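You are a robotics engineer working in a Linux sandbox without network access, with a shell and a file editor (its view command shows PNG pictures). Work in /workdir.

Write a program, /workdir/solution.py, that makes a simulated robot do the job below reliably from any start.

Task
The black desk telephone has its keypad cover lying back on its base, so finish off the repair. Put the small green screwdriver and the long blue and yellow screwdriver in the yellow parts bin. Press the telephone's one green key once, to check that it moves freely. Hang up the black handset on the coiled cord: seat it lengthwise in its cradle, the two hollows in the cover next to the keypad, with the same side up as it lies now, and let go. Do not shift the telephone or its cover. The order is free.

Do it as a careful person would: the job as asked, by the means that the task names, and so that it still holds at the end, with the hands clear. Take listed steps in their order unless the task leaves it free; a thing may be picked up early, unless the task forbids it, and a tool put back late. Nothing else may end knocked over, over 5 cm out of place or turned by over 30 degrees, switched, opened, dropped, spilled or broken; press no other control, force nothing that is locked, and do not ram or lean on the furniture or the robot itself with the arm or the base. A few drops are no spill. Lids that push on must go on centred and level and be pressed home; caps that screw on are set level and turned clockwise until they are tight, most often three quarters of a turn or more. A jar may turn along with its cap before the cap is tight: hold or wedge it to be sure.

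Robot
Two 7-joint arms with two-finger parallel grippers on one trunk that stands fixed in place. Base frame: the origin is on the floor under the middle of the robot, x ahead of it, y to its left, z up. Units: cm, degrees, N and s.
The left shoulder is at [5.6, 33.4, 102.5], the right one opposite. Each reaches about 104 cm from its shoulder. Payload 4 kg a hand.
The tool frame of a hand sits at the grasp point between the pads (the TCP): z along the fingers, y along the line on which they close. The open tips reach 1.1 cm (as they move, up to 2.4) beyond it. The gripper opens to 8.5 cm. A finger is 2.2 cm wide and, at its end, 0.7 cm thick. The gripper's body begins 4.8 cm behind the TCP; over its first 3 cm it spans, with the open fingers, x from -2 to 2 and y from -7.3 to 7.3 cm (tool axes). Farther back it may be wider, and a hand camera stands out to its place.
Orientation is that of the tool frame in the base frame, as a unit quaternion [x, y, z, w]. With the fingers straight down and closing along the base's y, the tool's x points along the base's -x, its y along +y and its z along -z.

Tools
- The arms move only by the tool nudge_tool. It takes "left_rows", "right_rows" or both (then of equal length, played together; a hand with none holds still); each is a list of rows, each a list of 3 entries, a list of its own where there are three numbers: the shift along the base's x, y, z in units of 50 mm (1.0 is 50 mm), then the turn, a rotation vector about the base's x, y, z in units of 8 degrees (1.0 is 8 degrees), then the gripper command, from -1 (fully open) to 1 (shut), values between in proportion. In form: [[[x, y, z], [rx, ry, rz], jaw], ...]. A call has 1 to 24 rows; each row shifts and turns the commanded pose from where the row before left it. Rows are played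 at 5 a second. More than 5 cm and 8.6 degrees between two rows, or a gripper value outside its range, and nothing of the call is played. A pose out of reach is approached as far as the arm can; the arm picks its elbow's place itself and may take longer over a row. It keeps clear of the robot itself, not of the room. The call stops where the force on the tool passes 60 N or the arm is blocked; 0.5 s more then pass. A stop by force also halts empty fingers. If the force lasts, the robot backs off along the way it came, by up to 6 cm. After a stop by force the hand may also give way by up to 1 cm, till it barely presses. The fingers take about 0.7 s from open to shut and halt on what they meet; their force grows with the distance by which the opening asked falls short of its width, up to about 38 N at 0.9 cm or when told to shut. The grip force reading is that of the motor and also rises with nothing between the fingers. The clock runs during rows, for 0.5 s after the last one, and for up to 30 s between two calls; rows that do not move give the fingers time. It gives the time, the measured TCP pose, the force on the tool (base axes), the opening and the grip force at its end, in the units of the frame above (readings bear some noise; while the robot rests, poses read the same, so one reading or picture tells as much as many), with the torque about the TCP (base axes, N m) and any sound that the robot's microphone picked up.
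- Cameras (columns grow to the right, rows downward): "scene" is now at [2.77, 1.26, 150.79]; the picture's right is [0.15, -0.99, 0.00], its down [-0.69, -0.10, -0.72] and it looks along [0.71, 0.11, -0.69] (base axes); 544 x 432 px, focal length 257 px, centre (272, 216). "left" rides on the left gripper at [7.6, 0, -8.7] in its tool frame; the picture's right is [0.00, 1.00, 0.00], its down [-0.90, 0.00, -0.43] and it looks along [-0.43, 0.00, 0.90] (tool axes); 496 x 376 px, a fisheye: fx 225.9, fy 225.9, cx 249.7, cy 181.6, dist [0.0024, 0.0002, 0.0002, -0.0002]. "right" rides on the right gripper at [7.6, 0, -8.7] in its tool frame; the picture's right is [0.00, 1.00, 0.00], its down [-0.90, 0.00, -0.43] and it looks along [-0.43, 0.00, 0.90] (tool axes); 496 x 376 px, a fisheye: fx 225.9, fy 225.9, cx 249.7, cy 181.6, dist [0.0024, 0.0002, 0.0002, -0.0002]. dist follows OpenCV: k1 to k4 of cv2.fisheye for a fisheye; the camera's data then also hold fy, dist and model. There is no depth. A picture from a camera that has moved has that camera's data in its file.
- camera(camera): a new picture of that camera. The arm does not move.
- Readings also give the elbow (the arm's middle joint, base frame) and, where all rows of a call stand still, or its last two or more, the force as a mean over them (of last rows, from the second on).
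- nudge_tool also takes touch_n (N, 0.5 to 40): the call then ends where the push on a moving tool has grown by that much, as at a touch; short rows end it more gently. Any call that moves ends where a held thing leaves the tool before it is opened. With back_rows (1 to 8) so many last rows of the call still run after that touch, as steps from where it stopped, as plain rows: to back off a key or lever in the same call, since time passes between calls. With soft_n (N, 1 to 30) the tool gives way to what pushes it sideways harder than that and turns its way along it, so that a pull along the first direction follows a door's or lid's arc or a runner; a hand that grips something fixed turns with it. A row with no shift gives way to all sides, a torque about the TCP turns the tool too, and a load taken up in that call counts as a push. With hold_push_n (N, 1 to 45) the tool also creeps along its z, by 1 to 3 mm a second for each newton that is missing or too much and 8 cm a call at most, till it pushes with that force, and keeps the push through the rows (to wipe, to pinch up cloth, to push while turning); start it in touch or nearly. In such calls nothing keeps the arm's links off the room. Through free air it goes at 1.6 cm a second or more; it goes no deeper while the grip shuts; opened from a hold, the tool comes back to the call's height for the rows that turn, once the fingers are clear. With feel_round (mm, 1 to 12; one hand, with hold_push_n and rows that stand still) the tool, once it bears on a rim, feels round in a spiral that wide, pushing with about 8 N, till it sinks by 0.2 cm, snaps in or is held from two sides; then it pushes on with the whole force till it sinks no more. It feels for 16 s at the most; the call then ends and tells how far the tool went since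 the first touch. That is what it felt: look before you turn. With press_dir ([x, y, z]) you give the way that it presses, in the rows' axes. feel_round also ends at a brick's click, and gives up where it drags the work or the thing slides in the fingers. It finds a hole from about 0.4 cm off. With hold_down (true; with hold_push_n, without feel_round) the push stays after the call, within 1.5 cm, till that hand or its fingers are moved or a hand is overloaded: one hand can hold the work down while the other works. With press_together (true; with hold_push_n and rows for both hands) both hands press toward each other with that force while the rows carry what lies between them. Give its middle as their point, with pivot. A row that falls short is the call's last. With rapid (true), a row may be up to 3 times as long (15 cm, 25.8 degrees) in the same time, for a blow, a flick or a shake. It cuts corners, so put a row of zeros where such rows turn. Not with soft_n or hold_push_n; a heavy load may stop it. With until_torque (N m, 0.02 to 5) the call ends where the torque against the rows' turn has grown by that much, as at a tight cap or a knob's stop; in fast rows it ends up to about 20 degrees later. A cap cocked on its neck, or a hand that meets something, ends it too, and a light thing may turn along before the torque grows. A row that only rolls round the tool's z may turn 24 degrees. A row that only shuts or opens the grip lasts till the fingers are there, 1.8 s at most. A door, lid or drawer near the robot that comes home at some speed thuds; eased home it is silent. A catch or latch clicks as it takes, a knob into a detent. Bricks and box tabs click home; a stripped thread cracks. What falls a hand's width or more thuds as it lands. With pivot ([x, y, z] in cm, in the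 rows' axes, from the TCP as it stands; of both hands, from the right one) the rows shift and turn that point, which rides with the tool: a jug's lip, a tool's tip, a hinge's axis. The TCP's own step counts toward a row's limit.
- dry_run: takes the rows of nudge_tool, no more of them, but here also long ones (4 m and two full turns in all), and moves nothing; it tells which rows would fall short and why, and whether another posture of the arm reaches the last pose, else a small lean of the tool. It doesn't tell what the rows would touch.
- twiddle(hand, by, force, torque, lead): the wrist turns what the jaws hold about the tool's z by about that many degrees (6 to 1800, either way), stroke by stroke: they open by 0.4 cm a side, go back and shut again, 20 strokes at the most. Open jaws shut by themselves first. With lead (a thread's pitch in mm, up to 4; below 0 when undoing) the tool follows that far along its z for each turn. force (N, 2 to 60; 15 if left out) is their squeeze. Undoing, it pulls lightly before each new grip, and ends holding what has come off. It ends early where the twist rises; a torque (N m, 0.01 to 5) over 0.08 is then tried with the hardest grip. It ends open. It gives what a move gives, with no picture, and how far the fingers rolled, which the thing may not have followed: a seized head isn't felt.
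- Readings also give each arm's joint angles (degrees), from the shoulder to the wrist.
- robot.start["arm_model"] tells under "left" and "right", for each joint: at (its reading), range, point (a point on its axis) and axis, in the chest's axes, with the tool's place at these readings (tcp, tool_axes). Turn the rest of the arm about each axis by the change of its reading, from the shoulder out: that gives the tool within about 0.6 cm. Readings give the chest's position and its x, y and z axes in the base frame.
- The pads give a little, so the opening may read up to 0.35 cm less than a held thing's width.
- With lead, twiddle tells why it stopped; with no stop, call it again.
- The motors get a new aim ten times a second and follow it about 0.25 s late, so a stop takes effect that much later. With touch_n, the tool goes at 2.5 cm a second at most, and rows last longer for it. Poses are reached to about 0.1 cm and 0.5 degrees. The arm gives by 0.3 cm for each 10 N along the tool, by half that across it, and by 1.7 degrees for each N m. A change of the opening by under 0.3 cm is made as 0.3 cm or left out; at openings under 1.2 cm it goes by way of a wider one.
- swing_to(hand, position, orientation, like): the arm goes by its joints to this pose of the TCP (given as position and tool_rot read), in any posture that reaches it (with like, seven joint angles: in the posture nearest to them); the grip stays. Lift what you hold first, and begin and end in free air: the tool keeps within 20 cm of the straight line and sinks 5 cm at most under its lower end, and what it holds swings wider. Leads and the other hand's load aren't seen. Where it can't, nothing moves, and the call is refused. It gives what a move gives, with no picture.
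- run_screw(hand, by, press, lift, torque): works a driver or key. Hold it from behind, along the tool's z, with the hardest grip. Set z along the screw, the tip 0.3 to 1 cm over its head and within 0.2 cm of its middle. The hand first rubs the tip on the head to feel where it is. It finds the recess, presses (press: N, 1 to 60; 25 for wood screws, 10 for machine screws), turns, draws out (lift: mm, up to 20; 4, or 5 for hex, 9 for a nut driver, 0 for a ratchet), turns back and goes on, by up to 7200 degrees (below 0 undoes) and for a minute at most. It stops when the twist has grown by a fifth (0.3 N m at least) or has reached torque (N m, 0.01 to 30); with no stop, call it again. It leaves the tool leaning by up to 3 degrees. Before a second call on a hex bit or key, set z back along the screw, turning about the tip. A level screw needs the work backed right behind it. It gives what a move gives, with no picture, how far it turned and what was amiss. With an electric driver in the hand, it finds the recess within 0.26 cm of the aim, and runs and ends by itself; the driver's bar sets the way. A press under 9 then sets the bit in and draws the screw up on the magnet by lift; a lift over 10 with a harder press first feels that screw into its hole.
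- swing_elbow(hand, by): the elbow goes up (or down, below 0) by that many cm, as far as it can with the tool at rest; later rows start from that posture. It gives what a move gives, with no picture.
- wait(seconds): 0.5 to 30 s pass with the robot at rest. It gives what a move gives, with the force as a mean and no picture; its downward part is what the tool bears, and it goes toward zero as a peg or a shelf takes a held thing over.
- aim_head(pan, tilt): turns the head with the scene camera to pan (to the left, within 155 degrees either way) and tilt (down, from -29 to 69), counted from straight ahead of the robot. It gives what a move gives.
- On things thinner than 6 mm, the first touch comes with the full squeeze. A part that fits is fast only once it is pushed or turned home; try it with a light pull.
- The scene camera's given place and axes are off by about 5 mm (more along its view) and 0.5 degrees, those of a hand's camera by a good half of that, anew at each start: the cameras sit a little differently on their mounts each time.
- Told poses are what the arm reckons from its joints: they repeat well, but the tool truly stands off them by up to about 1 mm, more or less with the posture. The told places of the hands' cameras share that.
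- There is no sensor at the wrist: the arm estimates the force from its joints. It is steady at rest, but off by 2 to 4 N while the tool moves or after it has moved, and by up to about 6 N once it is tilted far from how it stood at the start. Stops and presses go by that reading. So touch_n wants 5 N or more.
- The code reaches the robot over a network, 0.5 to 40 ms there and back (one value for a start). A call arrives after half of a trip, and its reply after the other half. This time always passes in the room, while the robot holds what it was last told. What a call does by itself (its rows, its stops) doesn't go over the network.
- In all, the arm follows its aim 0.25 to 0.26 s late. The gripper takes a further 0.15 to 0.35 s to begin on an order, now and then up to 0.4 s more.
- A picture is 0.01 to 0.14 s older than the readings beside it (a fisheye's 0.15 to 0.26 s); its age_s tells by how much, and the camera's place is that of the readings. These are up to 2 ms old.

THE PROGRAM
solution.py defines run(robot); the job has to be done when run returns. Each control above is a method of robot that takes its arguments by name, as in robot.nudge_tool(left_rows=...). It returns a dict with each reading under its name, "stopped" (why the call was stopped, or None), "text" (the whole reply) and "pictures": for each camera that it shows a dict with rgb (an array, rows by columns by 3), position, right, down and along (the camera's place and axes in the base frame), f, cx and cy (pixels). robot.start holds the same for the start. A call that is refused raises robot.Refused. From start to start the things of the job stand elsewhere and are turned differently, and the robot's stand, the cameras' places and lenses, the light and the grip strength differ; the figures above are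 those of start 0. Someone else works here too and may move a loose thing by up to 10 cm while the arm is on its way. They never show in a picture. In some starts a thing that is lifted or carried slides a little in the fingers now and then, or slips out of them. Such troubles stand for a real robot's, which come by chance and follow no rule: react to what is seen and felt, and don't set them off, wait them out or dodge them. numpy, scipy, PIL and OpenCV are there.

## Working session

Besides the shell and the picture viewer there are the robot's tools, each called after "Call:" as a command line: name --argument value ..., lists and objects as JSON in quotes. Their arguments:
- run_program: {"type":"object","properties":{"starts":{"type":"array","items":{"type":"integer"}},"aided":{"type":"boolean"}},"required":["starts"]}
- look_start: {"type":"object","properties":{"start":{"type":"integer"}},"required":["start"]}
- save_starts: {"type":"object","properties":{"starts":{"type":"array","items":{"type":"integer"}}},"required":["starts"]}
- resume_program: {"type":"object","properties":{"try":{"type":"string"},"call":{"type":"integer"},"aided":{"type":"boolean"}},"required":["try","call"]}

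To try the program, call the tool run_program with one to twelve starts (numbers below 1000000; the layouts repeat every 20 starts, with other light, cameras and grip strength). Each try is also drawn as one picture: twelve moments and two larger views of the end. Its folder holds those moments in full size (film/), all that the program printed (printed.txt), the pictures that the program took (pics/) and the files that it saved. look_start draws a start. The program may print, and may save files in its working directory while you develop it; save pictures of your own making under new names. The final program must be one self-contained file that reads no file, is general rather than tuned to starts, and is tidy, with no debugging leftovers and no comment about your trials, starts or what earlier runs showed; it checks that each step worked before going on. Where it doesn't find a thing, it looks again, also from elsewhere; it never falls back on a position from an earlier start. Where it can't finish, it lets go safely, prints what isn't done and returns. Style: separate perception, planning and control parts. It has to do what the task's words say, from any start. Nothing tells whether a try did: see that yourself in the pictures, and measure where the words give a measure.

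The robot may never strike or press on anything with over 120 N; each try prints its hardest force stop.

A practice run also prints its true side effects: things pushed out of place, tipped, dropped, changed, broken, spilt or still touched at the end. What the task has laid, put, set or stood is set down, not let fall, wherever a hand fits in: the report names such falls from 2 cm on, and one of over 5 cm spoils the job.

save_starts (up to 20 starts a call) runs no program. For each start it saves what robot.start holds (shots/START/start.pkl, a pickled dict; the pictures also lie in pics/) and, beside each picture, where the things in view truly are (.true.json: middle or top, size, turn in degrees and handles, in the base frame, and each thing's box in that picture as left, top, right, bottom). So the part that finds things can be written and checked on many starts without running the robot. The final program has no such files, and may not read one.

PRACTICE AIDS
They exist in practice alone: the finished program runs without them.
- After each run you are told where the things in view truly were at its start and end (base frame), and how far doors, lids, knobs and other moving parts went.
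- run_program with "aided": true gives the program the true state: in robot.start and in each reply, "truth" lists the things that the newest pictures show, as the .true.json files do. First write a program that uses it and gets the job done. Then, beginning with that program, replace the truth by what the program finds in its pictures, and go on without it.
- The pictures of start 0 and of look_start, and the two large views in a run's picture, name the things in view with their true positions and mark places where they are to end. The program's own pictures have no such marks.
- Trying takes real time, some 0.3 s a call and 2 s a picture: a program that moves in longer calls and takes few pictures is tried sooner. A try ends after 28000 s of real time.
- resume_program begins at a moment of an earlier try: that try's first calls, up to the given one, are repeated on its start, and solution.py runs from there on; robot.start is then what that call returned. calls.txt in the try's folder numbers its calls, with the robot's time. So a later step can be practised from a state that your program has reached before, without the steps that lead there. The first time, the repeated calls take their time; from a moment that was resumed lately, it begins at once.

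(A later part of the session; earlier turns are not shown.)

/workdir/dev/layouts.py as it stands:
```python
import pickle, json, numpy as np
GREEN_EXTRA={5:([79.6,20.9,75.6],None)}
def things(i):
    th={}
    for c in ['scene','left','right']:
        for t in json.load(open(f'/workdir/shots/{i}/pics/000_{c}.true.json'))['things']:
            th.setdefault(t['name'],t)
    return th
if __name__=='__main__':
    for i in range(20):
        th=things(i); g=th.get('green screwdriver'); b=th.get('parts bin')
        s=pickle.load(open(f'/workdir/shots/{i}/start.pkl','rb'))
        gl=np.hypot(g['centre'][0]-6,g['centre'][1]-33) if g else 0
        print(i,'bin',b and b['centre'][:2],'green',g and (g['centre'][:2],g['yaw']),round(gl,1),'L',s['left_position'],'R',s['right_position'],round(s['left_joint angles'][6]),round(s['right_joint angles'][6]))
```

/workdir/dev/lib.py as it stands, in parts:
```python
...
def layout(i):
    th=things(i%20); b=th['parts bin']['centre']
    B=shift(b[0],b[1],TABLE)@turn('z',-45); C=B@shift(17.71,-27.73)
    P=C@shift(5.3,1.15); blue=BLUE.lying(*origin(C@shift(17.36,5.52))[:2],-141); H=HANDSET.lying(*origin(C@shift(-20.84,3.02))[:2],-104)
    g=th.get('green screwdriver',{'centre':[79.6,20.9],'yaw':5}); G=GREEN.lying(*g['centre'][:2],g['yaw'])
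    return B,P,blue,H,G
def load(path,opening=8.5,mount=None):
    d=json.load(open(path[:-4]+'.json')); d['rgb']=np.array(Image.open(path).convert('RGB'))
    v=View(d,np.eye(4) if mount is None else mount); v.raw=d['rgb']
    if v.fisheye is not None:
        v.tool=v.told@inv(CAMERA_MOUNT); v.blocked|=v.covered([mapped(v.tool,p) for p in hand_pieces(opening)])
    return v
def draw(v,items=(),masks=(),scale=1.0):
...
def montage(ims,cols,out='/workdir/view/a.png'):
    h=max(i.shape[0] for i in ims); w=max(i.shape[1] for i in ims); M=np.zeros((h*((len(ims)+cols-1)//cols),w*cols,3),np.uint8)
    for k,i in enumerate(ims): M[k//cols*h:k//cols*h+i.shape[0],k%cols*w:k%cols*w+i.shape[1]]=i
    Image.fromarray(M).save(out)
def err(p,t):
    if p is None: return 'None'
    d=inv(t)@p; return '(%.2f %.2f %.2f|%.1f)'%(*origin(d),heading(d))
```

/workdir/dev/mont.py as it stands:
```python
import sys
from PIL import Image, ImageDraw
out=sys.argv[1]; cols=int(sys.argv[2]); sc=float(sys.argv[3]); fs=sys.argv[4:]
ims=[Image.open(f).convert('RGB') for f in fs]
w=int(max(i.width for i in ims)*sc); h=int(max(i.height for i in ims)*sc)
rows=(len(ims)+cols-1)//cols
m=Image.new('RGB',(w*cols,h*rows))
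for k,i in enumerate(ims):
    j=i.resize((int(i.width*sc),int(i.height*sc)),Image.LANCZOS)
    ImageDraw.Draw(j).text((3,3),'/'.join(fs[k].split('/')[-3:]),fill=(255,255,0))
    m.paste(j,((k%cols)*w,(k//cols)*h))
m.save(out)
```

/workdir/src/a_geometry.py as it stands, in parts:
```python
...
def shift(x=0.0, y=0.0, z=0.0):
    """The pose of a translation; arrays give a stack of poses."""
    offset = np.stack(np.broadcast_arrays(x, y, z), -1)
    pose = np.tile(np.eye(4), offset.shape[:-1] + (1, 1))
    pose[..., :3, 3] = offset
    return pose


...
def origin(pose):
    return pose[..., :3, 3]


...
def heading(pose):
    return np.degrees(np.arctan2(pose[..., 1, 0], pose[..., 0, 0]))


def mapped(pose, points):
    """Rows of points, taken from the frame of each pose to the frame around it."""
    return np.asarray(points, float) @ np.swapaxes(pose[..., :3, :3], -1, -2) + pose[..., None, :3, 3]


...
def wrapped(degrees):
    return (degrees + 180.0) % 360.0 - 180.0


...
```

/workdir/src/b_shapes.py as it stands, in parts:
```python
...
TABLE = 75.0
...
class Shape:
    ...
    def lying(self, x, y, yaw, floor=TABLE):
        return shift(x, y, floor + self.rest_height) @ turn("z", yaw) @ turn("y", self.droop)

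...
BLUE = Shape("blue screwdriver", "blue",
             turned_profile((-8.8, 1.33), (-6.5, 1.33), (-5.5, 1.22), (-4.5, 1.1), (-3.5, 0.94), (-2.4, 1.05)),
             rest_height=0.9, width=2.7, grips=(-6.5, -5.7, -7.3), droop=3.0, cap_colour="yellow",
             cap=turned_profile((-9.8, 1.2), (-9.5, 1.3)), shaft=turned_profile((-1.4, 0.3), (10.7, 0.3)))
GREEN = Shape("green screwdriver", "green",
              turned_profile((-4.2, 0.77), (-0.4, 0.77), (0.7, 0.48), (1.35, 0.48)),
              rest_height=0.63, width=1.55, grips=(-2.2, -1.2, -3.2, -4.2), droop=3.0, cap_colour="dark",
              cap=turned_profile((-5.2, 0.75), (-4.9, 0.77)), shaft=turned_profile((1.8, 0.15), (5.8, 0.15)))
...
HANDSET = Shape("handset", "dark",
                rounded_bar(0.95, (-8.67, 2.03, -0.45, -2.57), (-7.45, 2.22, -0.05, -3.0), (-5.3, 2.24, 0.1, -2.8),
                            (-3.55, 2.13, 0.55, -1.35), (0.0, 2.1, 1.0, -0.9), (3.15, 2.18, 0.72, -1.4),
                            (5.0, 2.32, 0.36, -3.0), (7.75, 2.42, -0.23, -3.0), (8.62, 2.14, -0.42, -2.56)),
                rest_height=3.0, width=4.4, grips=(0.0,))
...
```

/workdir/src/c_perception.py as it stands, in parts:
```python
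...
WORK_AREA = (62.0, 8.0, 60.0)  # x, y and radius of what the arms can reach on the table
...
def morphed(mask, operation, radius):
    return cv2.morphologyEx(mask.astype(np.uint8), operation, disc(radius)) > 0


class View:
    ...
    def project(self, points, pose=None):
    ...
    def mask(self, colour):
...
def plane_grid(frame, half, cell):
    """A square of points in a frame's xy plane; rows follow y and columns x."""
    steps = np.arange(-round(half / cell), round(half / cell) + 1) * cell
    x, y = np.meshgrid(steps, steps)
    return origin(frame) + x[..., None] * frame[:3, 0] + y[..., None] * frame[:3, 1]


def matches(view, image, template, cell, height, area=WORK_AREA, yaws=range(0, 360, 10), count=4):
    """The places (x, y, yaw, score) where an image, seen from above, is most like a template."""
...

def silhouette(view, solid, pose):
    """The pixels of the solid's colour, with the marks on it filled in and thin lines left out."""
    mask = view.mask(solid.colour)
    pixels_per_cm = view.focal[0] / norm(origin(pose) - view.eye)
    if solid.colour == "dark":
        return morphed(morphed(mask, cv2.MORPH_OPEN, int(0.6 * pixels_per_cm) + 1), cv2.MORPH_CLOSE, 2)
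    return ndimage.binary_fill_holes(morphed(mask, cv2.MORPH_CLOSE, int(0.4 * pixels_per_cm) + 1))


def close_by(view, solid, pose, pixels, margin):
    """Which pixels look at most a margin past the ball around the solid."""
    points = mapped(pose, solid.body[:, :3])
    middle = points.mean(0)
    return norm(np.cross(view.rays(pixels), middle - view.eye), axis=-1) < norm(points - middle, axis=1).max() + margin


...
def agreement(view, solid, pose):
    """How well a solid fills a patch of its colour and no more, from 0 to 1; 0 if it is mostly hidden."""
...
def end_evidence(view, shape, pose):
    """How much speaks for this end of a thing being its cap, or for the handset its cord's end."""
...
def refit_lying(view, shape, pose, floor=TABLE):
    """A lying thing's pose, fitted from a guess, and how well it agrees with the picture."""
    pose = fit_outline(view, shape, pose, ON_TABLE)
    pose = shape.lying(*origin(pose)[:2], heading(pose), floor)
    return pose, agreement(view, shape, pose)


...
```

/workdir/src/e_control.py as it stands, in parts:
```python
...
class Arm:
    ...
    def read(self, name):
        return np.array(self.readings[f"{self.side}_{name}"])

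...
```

View /workdir/view/a.png

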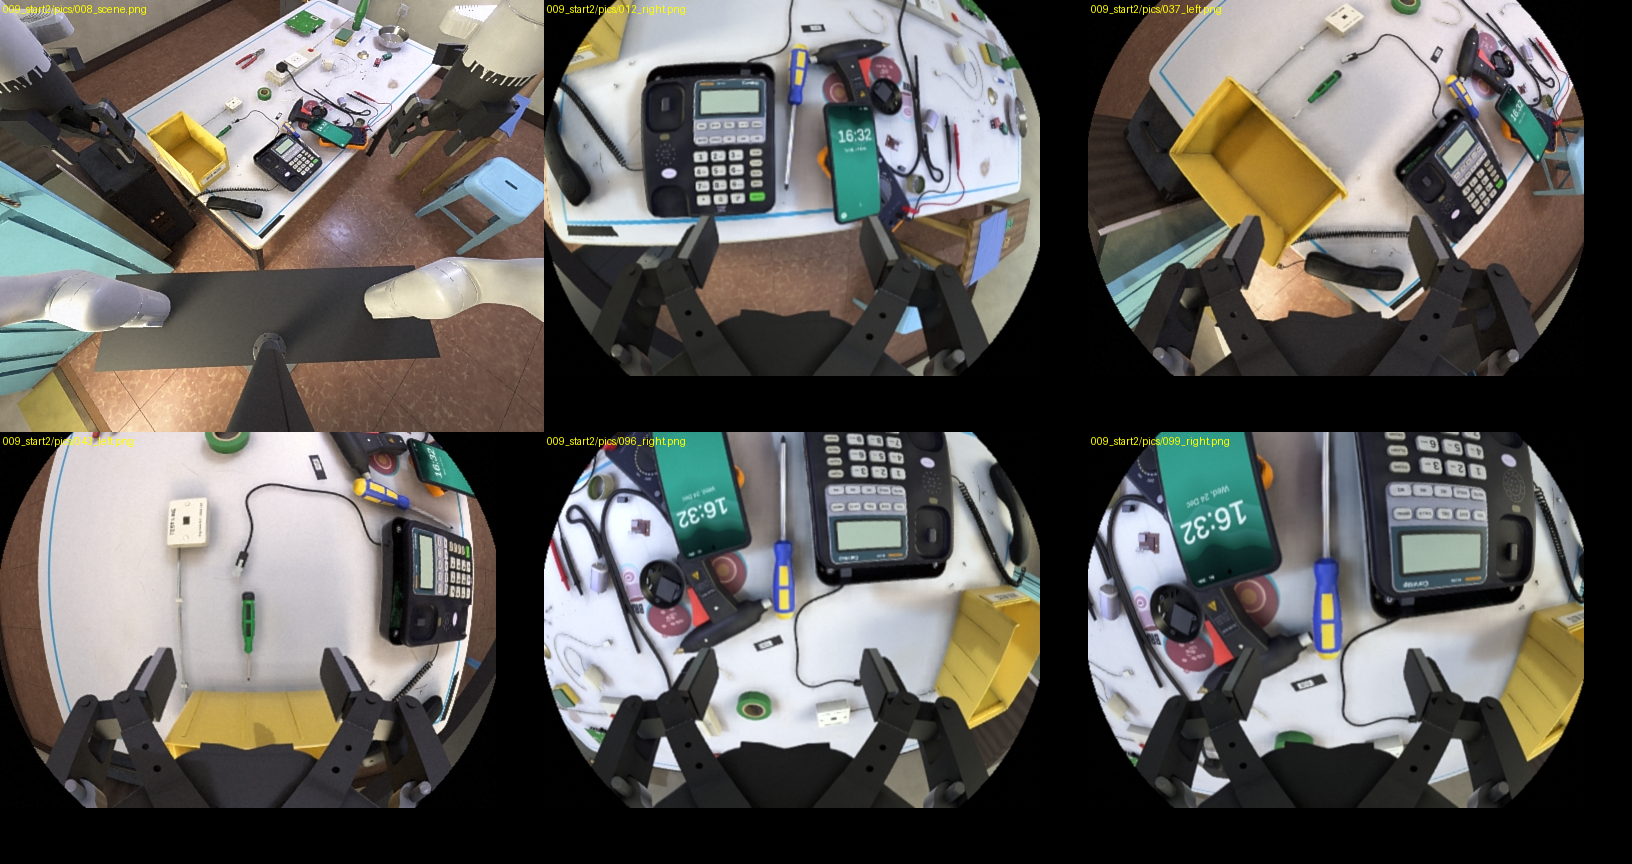

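```bash
cd /workdir/dev && cat > t4.py <<'EOF'
from lib import *
ims=[]
for f in ('012_right','037_left','096_right','099_right','043_left','008_scene'):
    v=load(f'/workdir/runs/009_start2/pics/{f}.png'); B,P,blue,H,G=layout(2)
    c=v.project(mapped(blue,[[-6,0,0]]))[0].astype(int)
    im=draw(v,[(BLUE,blue)],[v.mask('blue')],4)
    im=np.pad(im,((240,240),(240,240),(0,0)))
    ims.append(im[c[1]*4:c[1]*4+480,c[0]*4:c[0]*4+480])
    print(f,agreement(v,BLUE,blue),refit_lying(v,BLUE,blue)[1],err(refit_lying(v,BLUE,blue)[0],blue))
montage(ims,3)
EOF
python t4.py
```

```text
012_right 0.5494949494949495 0.5728643216080402 (-0.19 -0.30 -0.01|-1.7)
037_left 0.44339622641509435 0.41509433962264153 (-0.16 -0.45 -0.01|-8.4)
096_right 0.7139328914569285 0.9931198854096955 (-0.29 0.34 -0.02|-0.8)
099_right 0.6999684343434344 0.9946996466431095 (-0.34 0.34 -0.02|-0.4)
043_left 0.4913294797687861 0.4632768361581921 (-0.09 -0.19 -0.00|-5.3)
008_scene 0.375 0.32608695652173914 (-1.37 -0.68 -0.07|-12.1)
```

View /workdir/view/a.png

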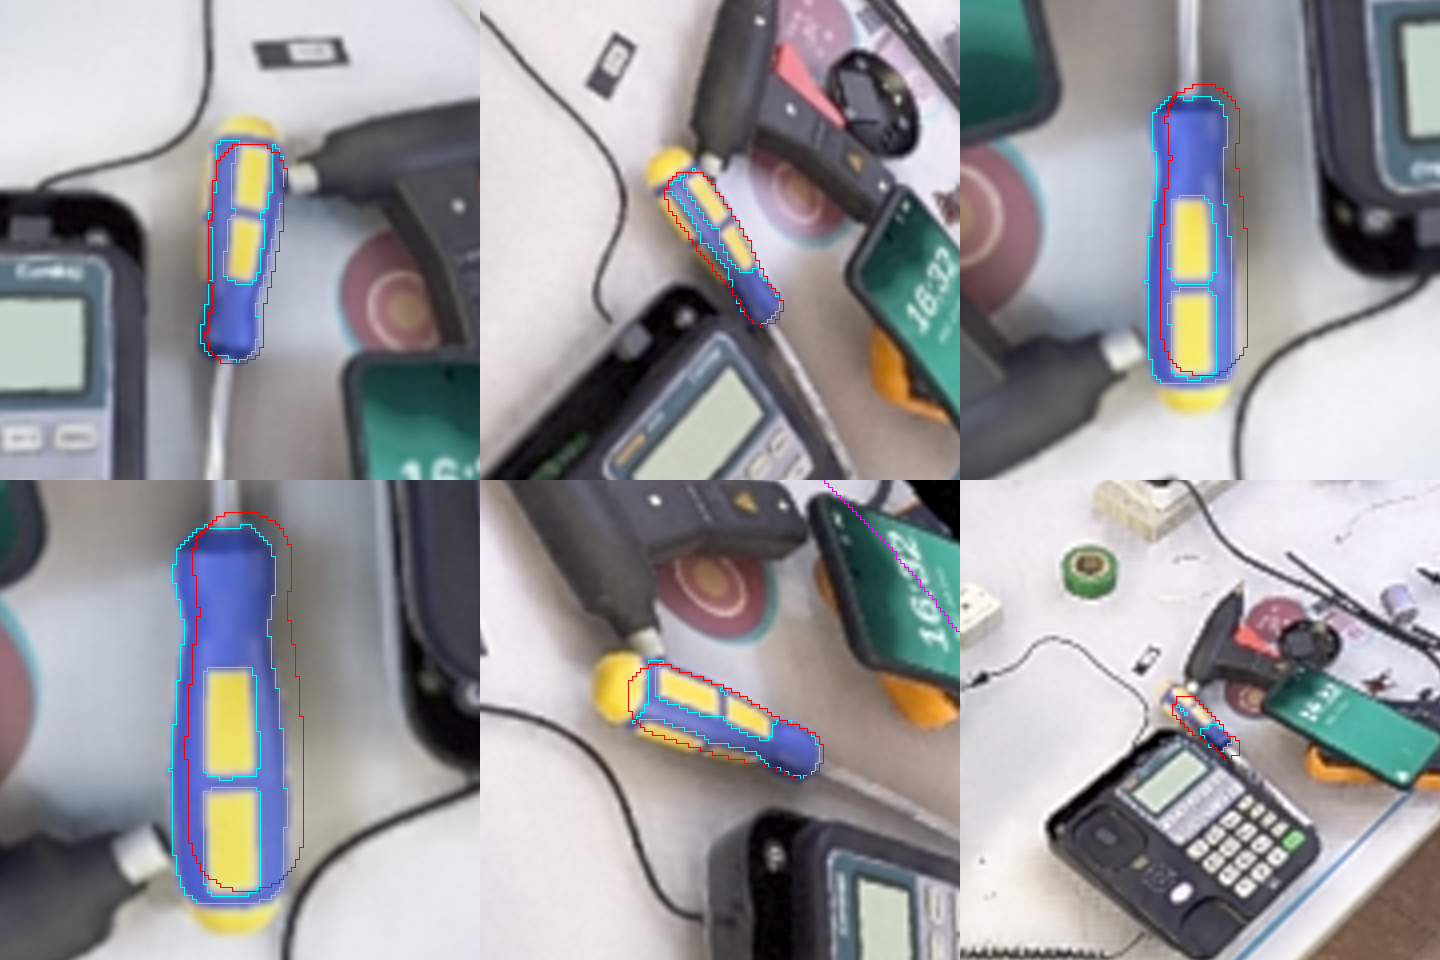

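```bash
cd /workdir && python - <<'EOF'
import re
s=open('src/c_perception.py').read()
old=s[s.index('def silhouette'):s.index('def close_by')]
new='''def convex_patches(mask):
    """Each patch of a mask, filled out to its convex hull."""
    filled = np.zeros(mask.shape, np.uint8)
    for contour in cv2.findContours(mask.astype(np.uint8), cv2.RETR_EXTERNAL, cv2.CHAIN_APPROX_SIMPLE)[0]:
        cv2.fillConvexPoly(filled, cv2.convexHull(contour), 1)
    return filled > 0


def silhouette(view, solid, pose):
    """The pixels of the solid's colour, with the marks on it filled in and thin lines left out."""
    mask = view.mask(solid.colour)
    pixels_per_cm = view.focal[0] / norm(origin(pose) - view.eye)
    if solid is HANDSET:
        return morphed(morphed(mask, cv2.MORPH_OPEN, int(0.6 * pixels_per_cm) + 1), cv2.MORPH_CLOSE, 2)
    if solid is BLUE:
        mask |= convex_patches(morphed(mask, cv2.MORPH_CLOSE, 2)) & view.mask("yellow")
    return ndimage.binary_fill_holes(morphed(mask, cv2.MORPH_CLOSE, int(0.4 * pixels_per_cm) + 1))


'''
s=s.replace(old,new)
open('src/c_perception.py','w').write(s)
EOF
cd dev && sed -i "s/\[v.mask('blue')\]/[silhouette(v,BLUE,blue)]/" t4.py && python t4.py
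cat > t5.py <<'EOF'
from lib import *
def cands(view, shape, area=WORK_AREA, floor=TABLE):
    cell, middle = shape.width / 9, shape.body[:, 0].mean()
    half_length = np.ptp(shape.body[:, 0]) / 2 + shape.width / 2 + 1.0
    grid = plane_grid(shift(middle), half_length, cell)
    grid = grid[np.abs(grid[:, 0, 1]) < shape.width / 2 + 1.0]
    template = (norm(grid[..., None, :2] - shape.body[:, :2], axis=-1) < shape.body[:, 3]).any(-1)
    centre = shape.lying(*area[:2], 0.0, floor)
    image = view.mask("dark") if shape is HANDSET else silhouette(view, shape, centre)
    for x, y, yaw, score in matches(view, image, np.float32(template), cell, origin(centre)[2], area, range(0, 180, 10), 3):
        for way in (yaw, yaw + 180) if score > 0.4 else ():
            pose, fit = refit_lying(view, shape, shape.lying(x, y, way, floor) @ shift(-middle), floor)
            yield pose,score,fit,end_evidence(view, shape, pose)
fs=[(f'../runs/009_start2/pics/{n}.png',2) for n in('012_right','037_left','043_left','046_left')]+[(f'../shots/{i}/pics/000_{c}.png',i) for i in range(20) for c in('left','right')]
for f,i in fs:
    B,P,blue,H,G=layout(i); v=load(f)
    for n,s,p in(('b',BLUE,blue),('g',GREEN,G)):
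        out=[]
        for pose,sc,fit,ev in cands(v,s):
            if fit<0.4: continue
            c=[[s.body[:,0].mean(),0,0]]; d=norm(mapped(pose,c)-mapped(p,c)); a=abs(wrapped(heading(pose)-heading(p)))
            e=mapped(pose,c)[0]-v.eye
            out.append(f"{'T' if d<2.5 and a<40 else 'flip' if d<3 else 'F'}(d{norm(e):.0f} el{np.degrees(np.arcsin(-e[2]/norm(e))):.0f} m{sc:.2f} f{fit:.2f} e{ev:.1f})")
        if out: print(f[-26:],n,*out,flush=True)
EOF
python t5.py
```

```text
012_right 0.9282828282828284 0.9458128078817734 (-0.15 -0.31 -0.01|-1.8)
037_left 0.7358490566037735 0.7407407407407407 (-0.06 -0.16 -0.00|-1.0)
096_right 0.7139328914569285 0.9931198854096955 (-0.29 0.34 -0.02|-0.8)
099_right 0.6999684343434344 0.9946996466431095 (-0.34 0.34 -0.02|-0.4)
043_left 0.8728323699421965 0.8823529411764706 (0.00 -0.01 0.00|0.2)
008_scene 0.375 0.32608695652173914 (-1.37 -0.68 -0.07|-12.1)
_start2/pics/012_right.png b flip(d34 el63 m0.81 f0.86 e0.0) T(d34 el63 m0.81 f0.96 e0.9) flip(d35 el60 m0.47 f0.66 e0.0) T(d34 el63 m0.47 f0.90 e0.7)
_start2/pics/012_right.png g F(d31 el80 m0.55 f0.40 e0.0) F(d31 el80 m0.55 f0.40 e0.0) F(d31 el79 m0.43 f0.43 e0.1) F(d31 el79 m0.43 f0.40 e0.0) F(d31 el79 m0.42 f0.41 e0.0) F(d31 el80 m0.42 f0.40 e0.0)
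9_start2/pics/037_left.png b flip(d48 el54 m0.88 f0.72 e0.0) T(d48 el54 m0.88 f0.71 e1.0)
9_start2/pics/037_left.png g T(d41 el71 m0.86 f1.00 e0.3) flip(d41 el71 m0.86 f0.98 e0.0) F(d53 el48 m0.59 f0.56 e0.0) F(d53 el48 m0.59 f0.59 e0.0) F(d53 el48 m0.57 f0.63 e0.0) F(d53 el48 m0.57 f0.66 e0.0)
9_start2/pics/043_left.png b flip(d36 el49 m0.84 f0.71 e0.0) T(d37 el48 m0.84 f0.85 e1.0) flip(d35 el51 m0.41 f0.55 e0.0) T(d37 el48 m0.41 f0.82 e1.0)
9_start2/pics/043_left.png g T(d28 el79 m0.88 f1.00 e1.0) flip(d28 el80 m0.88 f0.89 e0.0) F(d34 el54 m0.60 f0.57 e0.0) F(d34 el54 m0.60 f0.57 e0.0) F(d34 el54 m0.59 f0.52 e0.0) F(d34 el55 m0.59 f0.58 e0.0)
9_start2/pics/046_left.png b flip(d31 el41 m0.78 f0.69 e0.0) T(d32 el40 m0.78 f0.86 e1.0)
9_start2/pics/046_left.png g T(d22 el75 m0.89 f0.98 e1.0) flip(d22 el76 m0.89 f0.93 e0.0) T(d22 el75 m0.43 f0.98 e1.0) flip(d22 el76 m0.43 f0.92 e0.0)
/shots/0/pics/000_left.png g flip(d57 el47 m0.59 f0.40 e0.0) F(d83 el31 m0.57 f0.76 e0.0)
shots/0/pics/000_right.png b flip(d74 el41 m0.63 f0.42 e0.0)
shots/1/pics/000_right.png b flip(d58 el46 m0.74 f0.67 e0.0) T(d59 el46 m0.74 f0.56 e0.0)
shots/1/pics/000_right.png g F(d61 el44 m0.71 f0.79 e0.4) F(d61 el44 m0.71 f0.81 e0.2)
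/shots/2/pics/000_left.png g T(d59 el52 m0.86 f0.92 e0.0) flip(d60 el52 m0.86 f0.94 e0.0) F(d64 el47 m0.58 f0.43 e0.0) F(d63 el48 m0.58 f0.44 e0.1)
shots/2/pics/000_right.png b flip(d60 el53 m0.57 f0.43 e0.0) T(d60 el53 m0.45 f0.45 e0.0)
shots/2/pics/000_right.png g T(d70 el44 m0.89 f0.89 e0.0) flip(d70 el44 m0.89 f0.89 e0.0) F(d77 el39 m0.60 f0.74 e0.0)
/shots/3/pics/000_left.png g T(d70 el46 m0.83 f0.80 e1.0) flip(d69 el47 m0.83 f0.67 e0.0)
shots/3/pics/000_right.png b flip(d62 el44 m0.60 f0.43 e0.0)
shots/3/pics/000_right.png g F(d80 el33 m0.64 f0.78 e0.0) F(d79 el34 m0.64 f0.72 e0.0) F(d79 el33 m0.58 f0.69 e0.0) F(d80 el33 m0.58 f0.72 e0.0) F(d80 el33 m0.56 f0.64 e0.0)
/shots/4/pics/000_left.png g flip(d62 el54 m0.78 f1.00 e0.0) T(d62 el54 m0.78 f1.00 e0.1)
shots/4/pics/000_right.png b flip(d62 el43 m0.60 f0.48 e0.0)
shots/4/pics/000_right.png g flip(d57 el48 m0.83 f0.89 e0.2) T(d56 el49 m0.83 f1.00 e0.0) F(d80 el32 m0.61 f0.82 e0.0) F(d80 el32 m0.59 f0.66 e0.0) F(d80 el32 m0.59 f0.66 e0.0)
shots/5/pics/000_right.png b F(d73 el44 m0.48 f0.40 e0.0)
shots/5/pics/000_right.png g F(d89 el35 m0.58 f0.76 e0.0)
/shots/6/pics/000_left.png g flip(d63 el49 m0.77 f0.52 e0.0) T(d63 el49 m0.77 f0.50 e0.0) F(d84 el35 m0.61 f0.75 e0.1)
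shots/6/pics/000_right.png b flip(d61 el49 m0.75 f0.65 e0.0) T(d61 el49 m0.75 f0.52 e0.0)
shots/6/pics/000_right.png g F(d78 el36 m0.64 f0.80 e0.0) F(d77 el37 m0.64 f0.91 e0.0) F(d77 el37 m0.57 f0.73 e0.0) F(d77 el37 m0.57 f0.76 e0.0)
/shots/7/pics/000_left.png g T(d66 el49 m0.84 f0.64 e0.0) flip(d66 el48 m0.84 f0.74 e0.0) F(d79 el39 m0.58 f0.76 e0.0)
shots/7/pics/000_right.png b flip(d71 el42 m0.68 f0.64 e0.0) T(d71 el42 m0.68 f0.43 e0.0) F(d73 el41 m0.67 f0.52 e0.0) F(d71 el43 m0.67 f0.44 e0.0) F(d72 el42 m0.57 f0.50 e0.0) F(d73 el41 m0.57 f0.52 e0.0)
shots/7/pics/000_right.png g F(d73 el41 m0.67 f0.68 e0.0) F(d74 el41 m0.67 f0.72 e1.0)
/shots/8/pics/000_left.png b T(d63 el48 m0.47 f0.50 e0.0)
/shots/8/pics/000_left.png g T(d57 el55 m0.89 f0.96 e0.9) flip(d57 el56 m0.89 f0.96 e0.0) F(d73 el40 m0.73 f0.73 e0.4) F(d73 el40 m0.73 f0.72 e0.0) F(d74 el40 m0.61 f0.75 e0.0)
shots/8/pics/000_right.png b flip(d56 el50 m0.78 f0.77 e0.0) T(d56 el49 m0.78 f0.62 e0.0)
shots/8/pics/000_right.png g F(d73 el36 m0.64 f0.67 e0.0) F(d72 el36 m0.64 f0.74 e0.0) F(d73 el36 m0.60 f0.78 e0.0) F(d48 el64 m0.56 f0.44 e0.0) F(d47 el65 m0.56 f0.46 e0.0)
/shots/9/pics/000_left.png g flip(d65 el48 m0.86 f0.79 e0.0) T(d65 el48 m0.86 f0.79 e0.9)
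shots/9/pics/000_right.png b flip(d62 el42 m0.77 f0.66 e0.0) T(d62 el42 m0.77 f0.51 e0.0)
shots/9/pics/000_right.png g F(d79 el32 m0.63 f0.80 e0.4) F(d80 el32 m0.63 f0.51 e0.0) F(d51 el55 m0.57 f0.44 e1.0) F(d52 el54 m0.57 f0.44 e0.4) F(d79 el32 m0.56 f0.59 e0.0) F(d79 el32 m0.56 f0.85 e0.0)
shots/10/pics/000_left.png g T(d61 el48 m0.65 f0.58 e0.0) flip(d61 el48 m0.65 f0.50 e0.0)
hots/10/pics/000_right.png b flip(d68 el43 m0.74 f0.60 e0.0) T(d68 el43 m0.74 f0.45 e0.0)
shots/11/pics/000_left.png g flip(d66 el47 m0.84 f0.95 e0.1) T(d65 el48 m0.84 f1.00 e0.1)
hots/11/pics/000_right.png b flip(d67 el49 m0.74 f0.62 e0.0) T(d67 el49 m0.74 f0.45 e0.0)
shots/12/pics/000_left.png g T(d68 el50 m0.75 f0.48 e0.0) flip(d68 el50 m0.75 f0.50 e0.0)
hots/12/pics/000_right.png b flip(d61 el49 m0.71 f0.58 e0.0) T(d61 el49 m0.71 f0.49 e0.0)
hots/12/pics/000_right.png g F(d64 el47 m0.66 f0.73 e0.6) F(d64 el47 m0.66 f0.82 e0.2)
shots/13/pics/000_left.png g flip(d60 el50 m0.76 f0.86 e0.0) T(d60 el49 m0.76 f0.90 e0.9) F(d83 el33 m0.62 f0.62 e0.7)
hots/13/pics/000_right.png b flip(d69 el44 m0.71 f0.61 e0.0) T(d69 el44 m0.71 f0.46 e0.0)
shots/14/pics/000_left.png g T(d64 el50 m0.85 f0.73 e0.0) flip(d65 el49 m0.85 f0.80 e0.0) F(d81 el37 m0.61 f0.71 e0.0) F(d81 el37 m0.61 f0.70 e0.0) F(d81 el37 m0.57 f0.72 e0.0) F(d81 el37 m0.57 f0.63 e0.0)
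hots/14/pics/000_right.png b flip(d59 el45 m0.72 f0.57 e0.0) T(d59 el45 m0.72 f0.53 e0.0)
hots/14/pics/000_right.png g F(d77 el34 m0.59 f0.77 e0.2) F(d77 el33 m0.59 f0.50 e0.0)
hots/15/pics/000_right.png g F(d76 el42 m0.74 f0.94 e0.3)
shots/16/pics/000_left.png g F(d61 el44 m0.70 f0.65 e0.5) F(d61 el44 m0.70 f0.48 e0.0) F(d79 el33 m0.63 f0.82 e0.4) F(d78 el33 m0.63 f0.81 e0.0) F(d64 el42 m0.61 f0.44 e0.2)
hots/16/pics/000_right.png b flip(d71 el44 m0.72 f0.59 e0.0) T(d72 el44 m0.72 f0.49 e0.0)
hots/16/pics/000_right.png g F(d62 el53 m0.55 f0.43 e0.0) F(d62 el54 m0.55 f0.47 e0.0)
shots/17/pics/000_left.png b T(d70 el42 m0.46 f0.47 e0.0) flip(d72 el41 m0.45 f0.44 e0.0) T(d69 el42 m0.44 f0.43 e0.0)
shots/17/pics/000_left.png g flip(d64 el48 m0.87 f0.91 e0.0) T(d64 el48 m0.87 f1.00 e0.0) F(d80 el36 m0.65 f0.69 e0.2)
hots/17/pics/000_right.png b flip(d68 el46 m0.72 f0.62 e0.0) T(d68 el46 m0.72 f0.48 e0.0)
hots/17/pics/000_right.png g flip(d70 el45 m0.88 f0.94 e0.0) T(d70 el45 m0.88 f0.93 e0.0) F(d84 el36 m0.65 f0.66 e0.0)
shots/18/pics/000_left.png b T(d66 el40 m0.52 f0.44 e0.0) T(d66 el40 m0.41 f0.42 e0.0)
shots/18/pics/000_left.png g T(d55 el52 m0.86 f0.94 e0.4) flip(d55 el52 m0.86 f0.94 e0.0) F(d75 el35 m0.60 f0.65 e0.3) F(d75 el35 m0.60 f0.70 e0.0) F(d63 el43 m0.58 f0.44 e0.3)
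hots/18/pics/000_right.png g F(d83 el38 m0.57 f0.77 e0.0) F(d59 el60 m0.53 f0.46 e0.0) F(d58 el61 m0.53 f0.46 e0.0)
shots/19/pics/000_left.png g T(d59 el48 m0.85 f1.00 e0.0) flip(d59 el48 m0.85 f1.00 e0.5)
hots/19/pics/000_right.png b flip(d61 el48 m0.75 f0.65 e0.0) T(d61 el48 m0.75 f0.52 e0.3)
```

View /workdir/view/a.png

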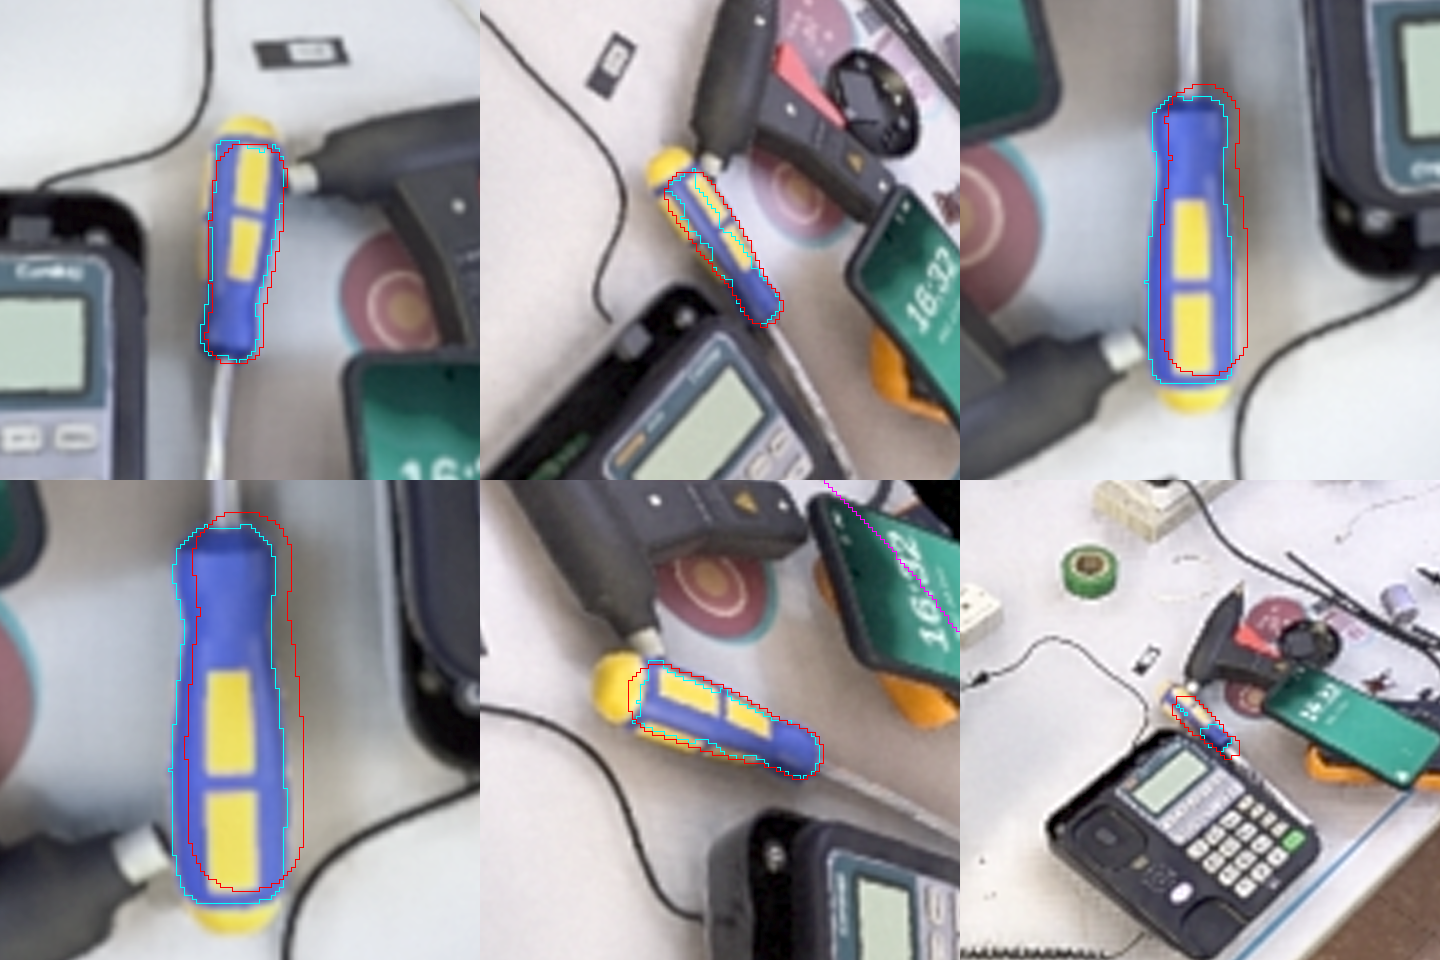

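```bash
cd /workdir && P=runs/009_start2/pics; python dev/mont.py view/a.png 4 0.95 $P/052_*.png $P/068_*.png $P/090_*.png $P/104_*.png $P/119_*.png $P/139_*.png $P/154_*.png $P/161_*.png $P/167_*.png $P/180_*.png $P/188_*.png $P/194_*.png; grep -n "truth\|seat\|key" runs/009_start2/printed.txt | cut -c1-200 | sed -n 1,200p | grep -v "truth" | head -40
```

```text
12:[30.2] over key: r [54.31, -18.13, 96.02] F [-2.2, -0.8, -2.0] w 8.52 q [18, 17, -2, 109, 11, 29, 18] None []
16:[37.3] key -0.2 z=81.39: r [54.27, -18.08, 81.33] F [-2.1, -0.9, -1.9] w 0.0 q [26, 34, 8, 119, 16, 3, 10] None []
17:[38.5] key 0 z=81.19: r [54.29, -18.07, 81.14] F [-1.8, -0.3, -0.7] w 0.0 q [26, 34, 8, 119, 16, 2, 10] None []
18:[39.6] key 0.15 z=81.04: r [54.32, -18.07, 81.06] F [-1.4, -0.3, 0.2] w 0.0 q [26, 34, 8, 119, 16, 2, 10] None []
19:[40.7] key 0.3 z=80.89: r [54.33, -18.06, 80.92] F [-0.9, -0.4, 1.0] w 0.0 q [26, 34, 8, 119, 16, 2, 10] None ['heard: click']
20:[41.8] key 0.45 z=80.74: r [54.32, -18.06, 80.89] F [-1.0, -0.4, 1.4] w 0.0 q [26, 34, 8, 120, 16, 2, 10] None []
21:[43.0] key 0.6 z=80.59: r [54.31, -18.06, 80.87] F [-2.1, -0.8, 5.0] w 0.0 q [26, 35, 8, 120, 16, 2, 10] None []
22:[44.1] key 0.75 z=80.44: r [54.33, -18.05, 80.86] F [-3.0, -2.0, 7.1] w 0.0 q [26, 35, 8, 120, 16, 2, 10] None []
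150:[226.2] seat 1.5 z=83.11 T [-0.03 -0.54  0.06]: r [49.55, -6.5, 83.14] F [-2.9, 1.7, -2.9] w 4.44 q [15, 45, -31, 89, 31, 55, -13] None []
151:[227.3] seat 1.0 z=82.61 T [ 0.21 -0.21  0.01]: r [49.56, -6.49, 82.73] F [-1.3, -0.4, -2.5] w 4.44 q [16, 45, -31, 90, 32, 55, -14] None []
152:[228.4] seat 0.7 z=82.31 T [ 0.18 -0.18 -0.02]: r [49.59, -6.49, 82.38] F [-0.9, 0.1, -2.9] w 4.44 q [16, 46, -31, 90, 32, 54, -14] None []
153:[229.5] seat 0.5 z=82.11 T [ 0.23 -0.2   0.  ]: r [49.57, -6.47, 82.19] F [-1.1, 0.0, -3.1] w 4.44 q [16, 46, -30, 90, 32, 54, -14] None []
154:[230.7] seat 0.3 z=81.91 T [ 0.36 -0.21  0.03]: r [49.61, -6.46, 82.02] F [-0.9, -0.5, -2.9] w 4.44 q [16, 46, -30, 90, 32, 54, -14] None []
155:[231.8] seat 0.1 z=81.71 T [ 0.32 -0.1   0.03]: r [49.62, -6.45, 81.75] F [-0.7, -1.0, -3.8] w 4.44 q [16, 46, -30, 90, 32, 54, -14] None ['heard: click']
156:[232.9] seat -0.1 z=81.51 T [ 0.26 -0.06  0.02]: r [49.64, -6.44, 81.73] F [-0.1, -0.4, -0.1] w 4.44 q [16, 46, -30, 90, 32, 53, -14] None []
157:[234.1] seat -0.3 z=81.31 T [ 0.17 -0.08  0.03]: r [49.61, -6.45, 81.72] F [-0.1, 0.2, 3.4] w 4.44 q [16, 46, -30, 90, 32, 53, -14] None []
158:[235.2] seat -0.5 z=81.11 T [ 0.18 -0.09  0.03]: r [49.62, -6.45, 81.72] F [-2.6, -1.9, 7.9] w 4.44 q [16, 46, -30, 90, 32, 53, -14] None []
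```

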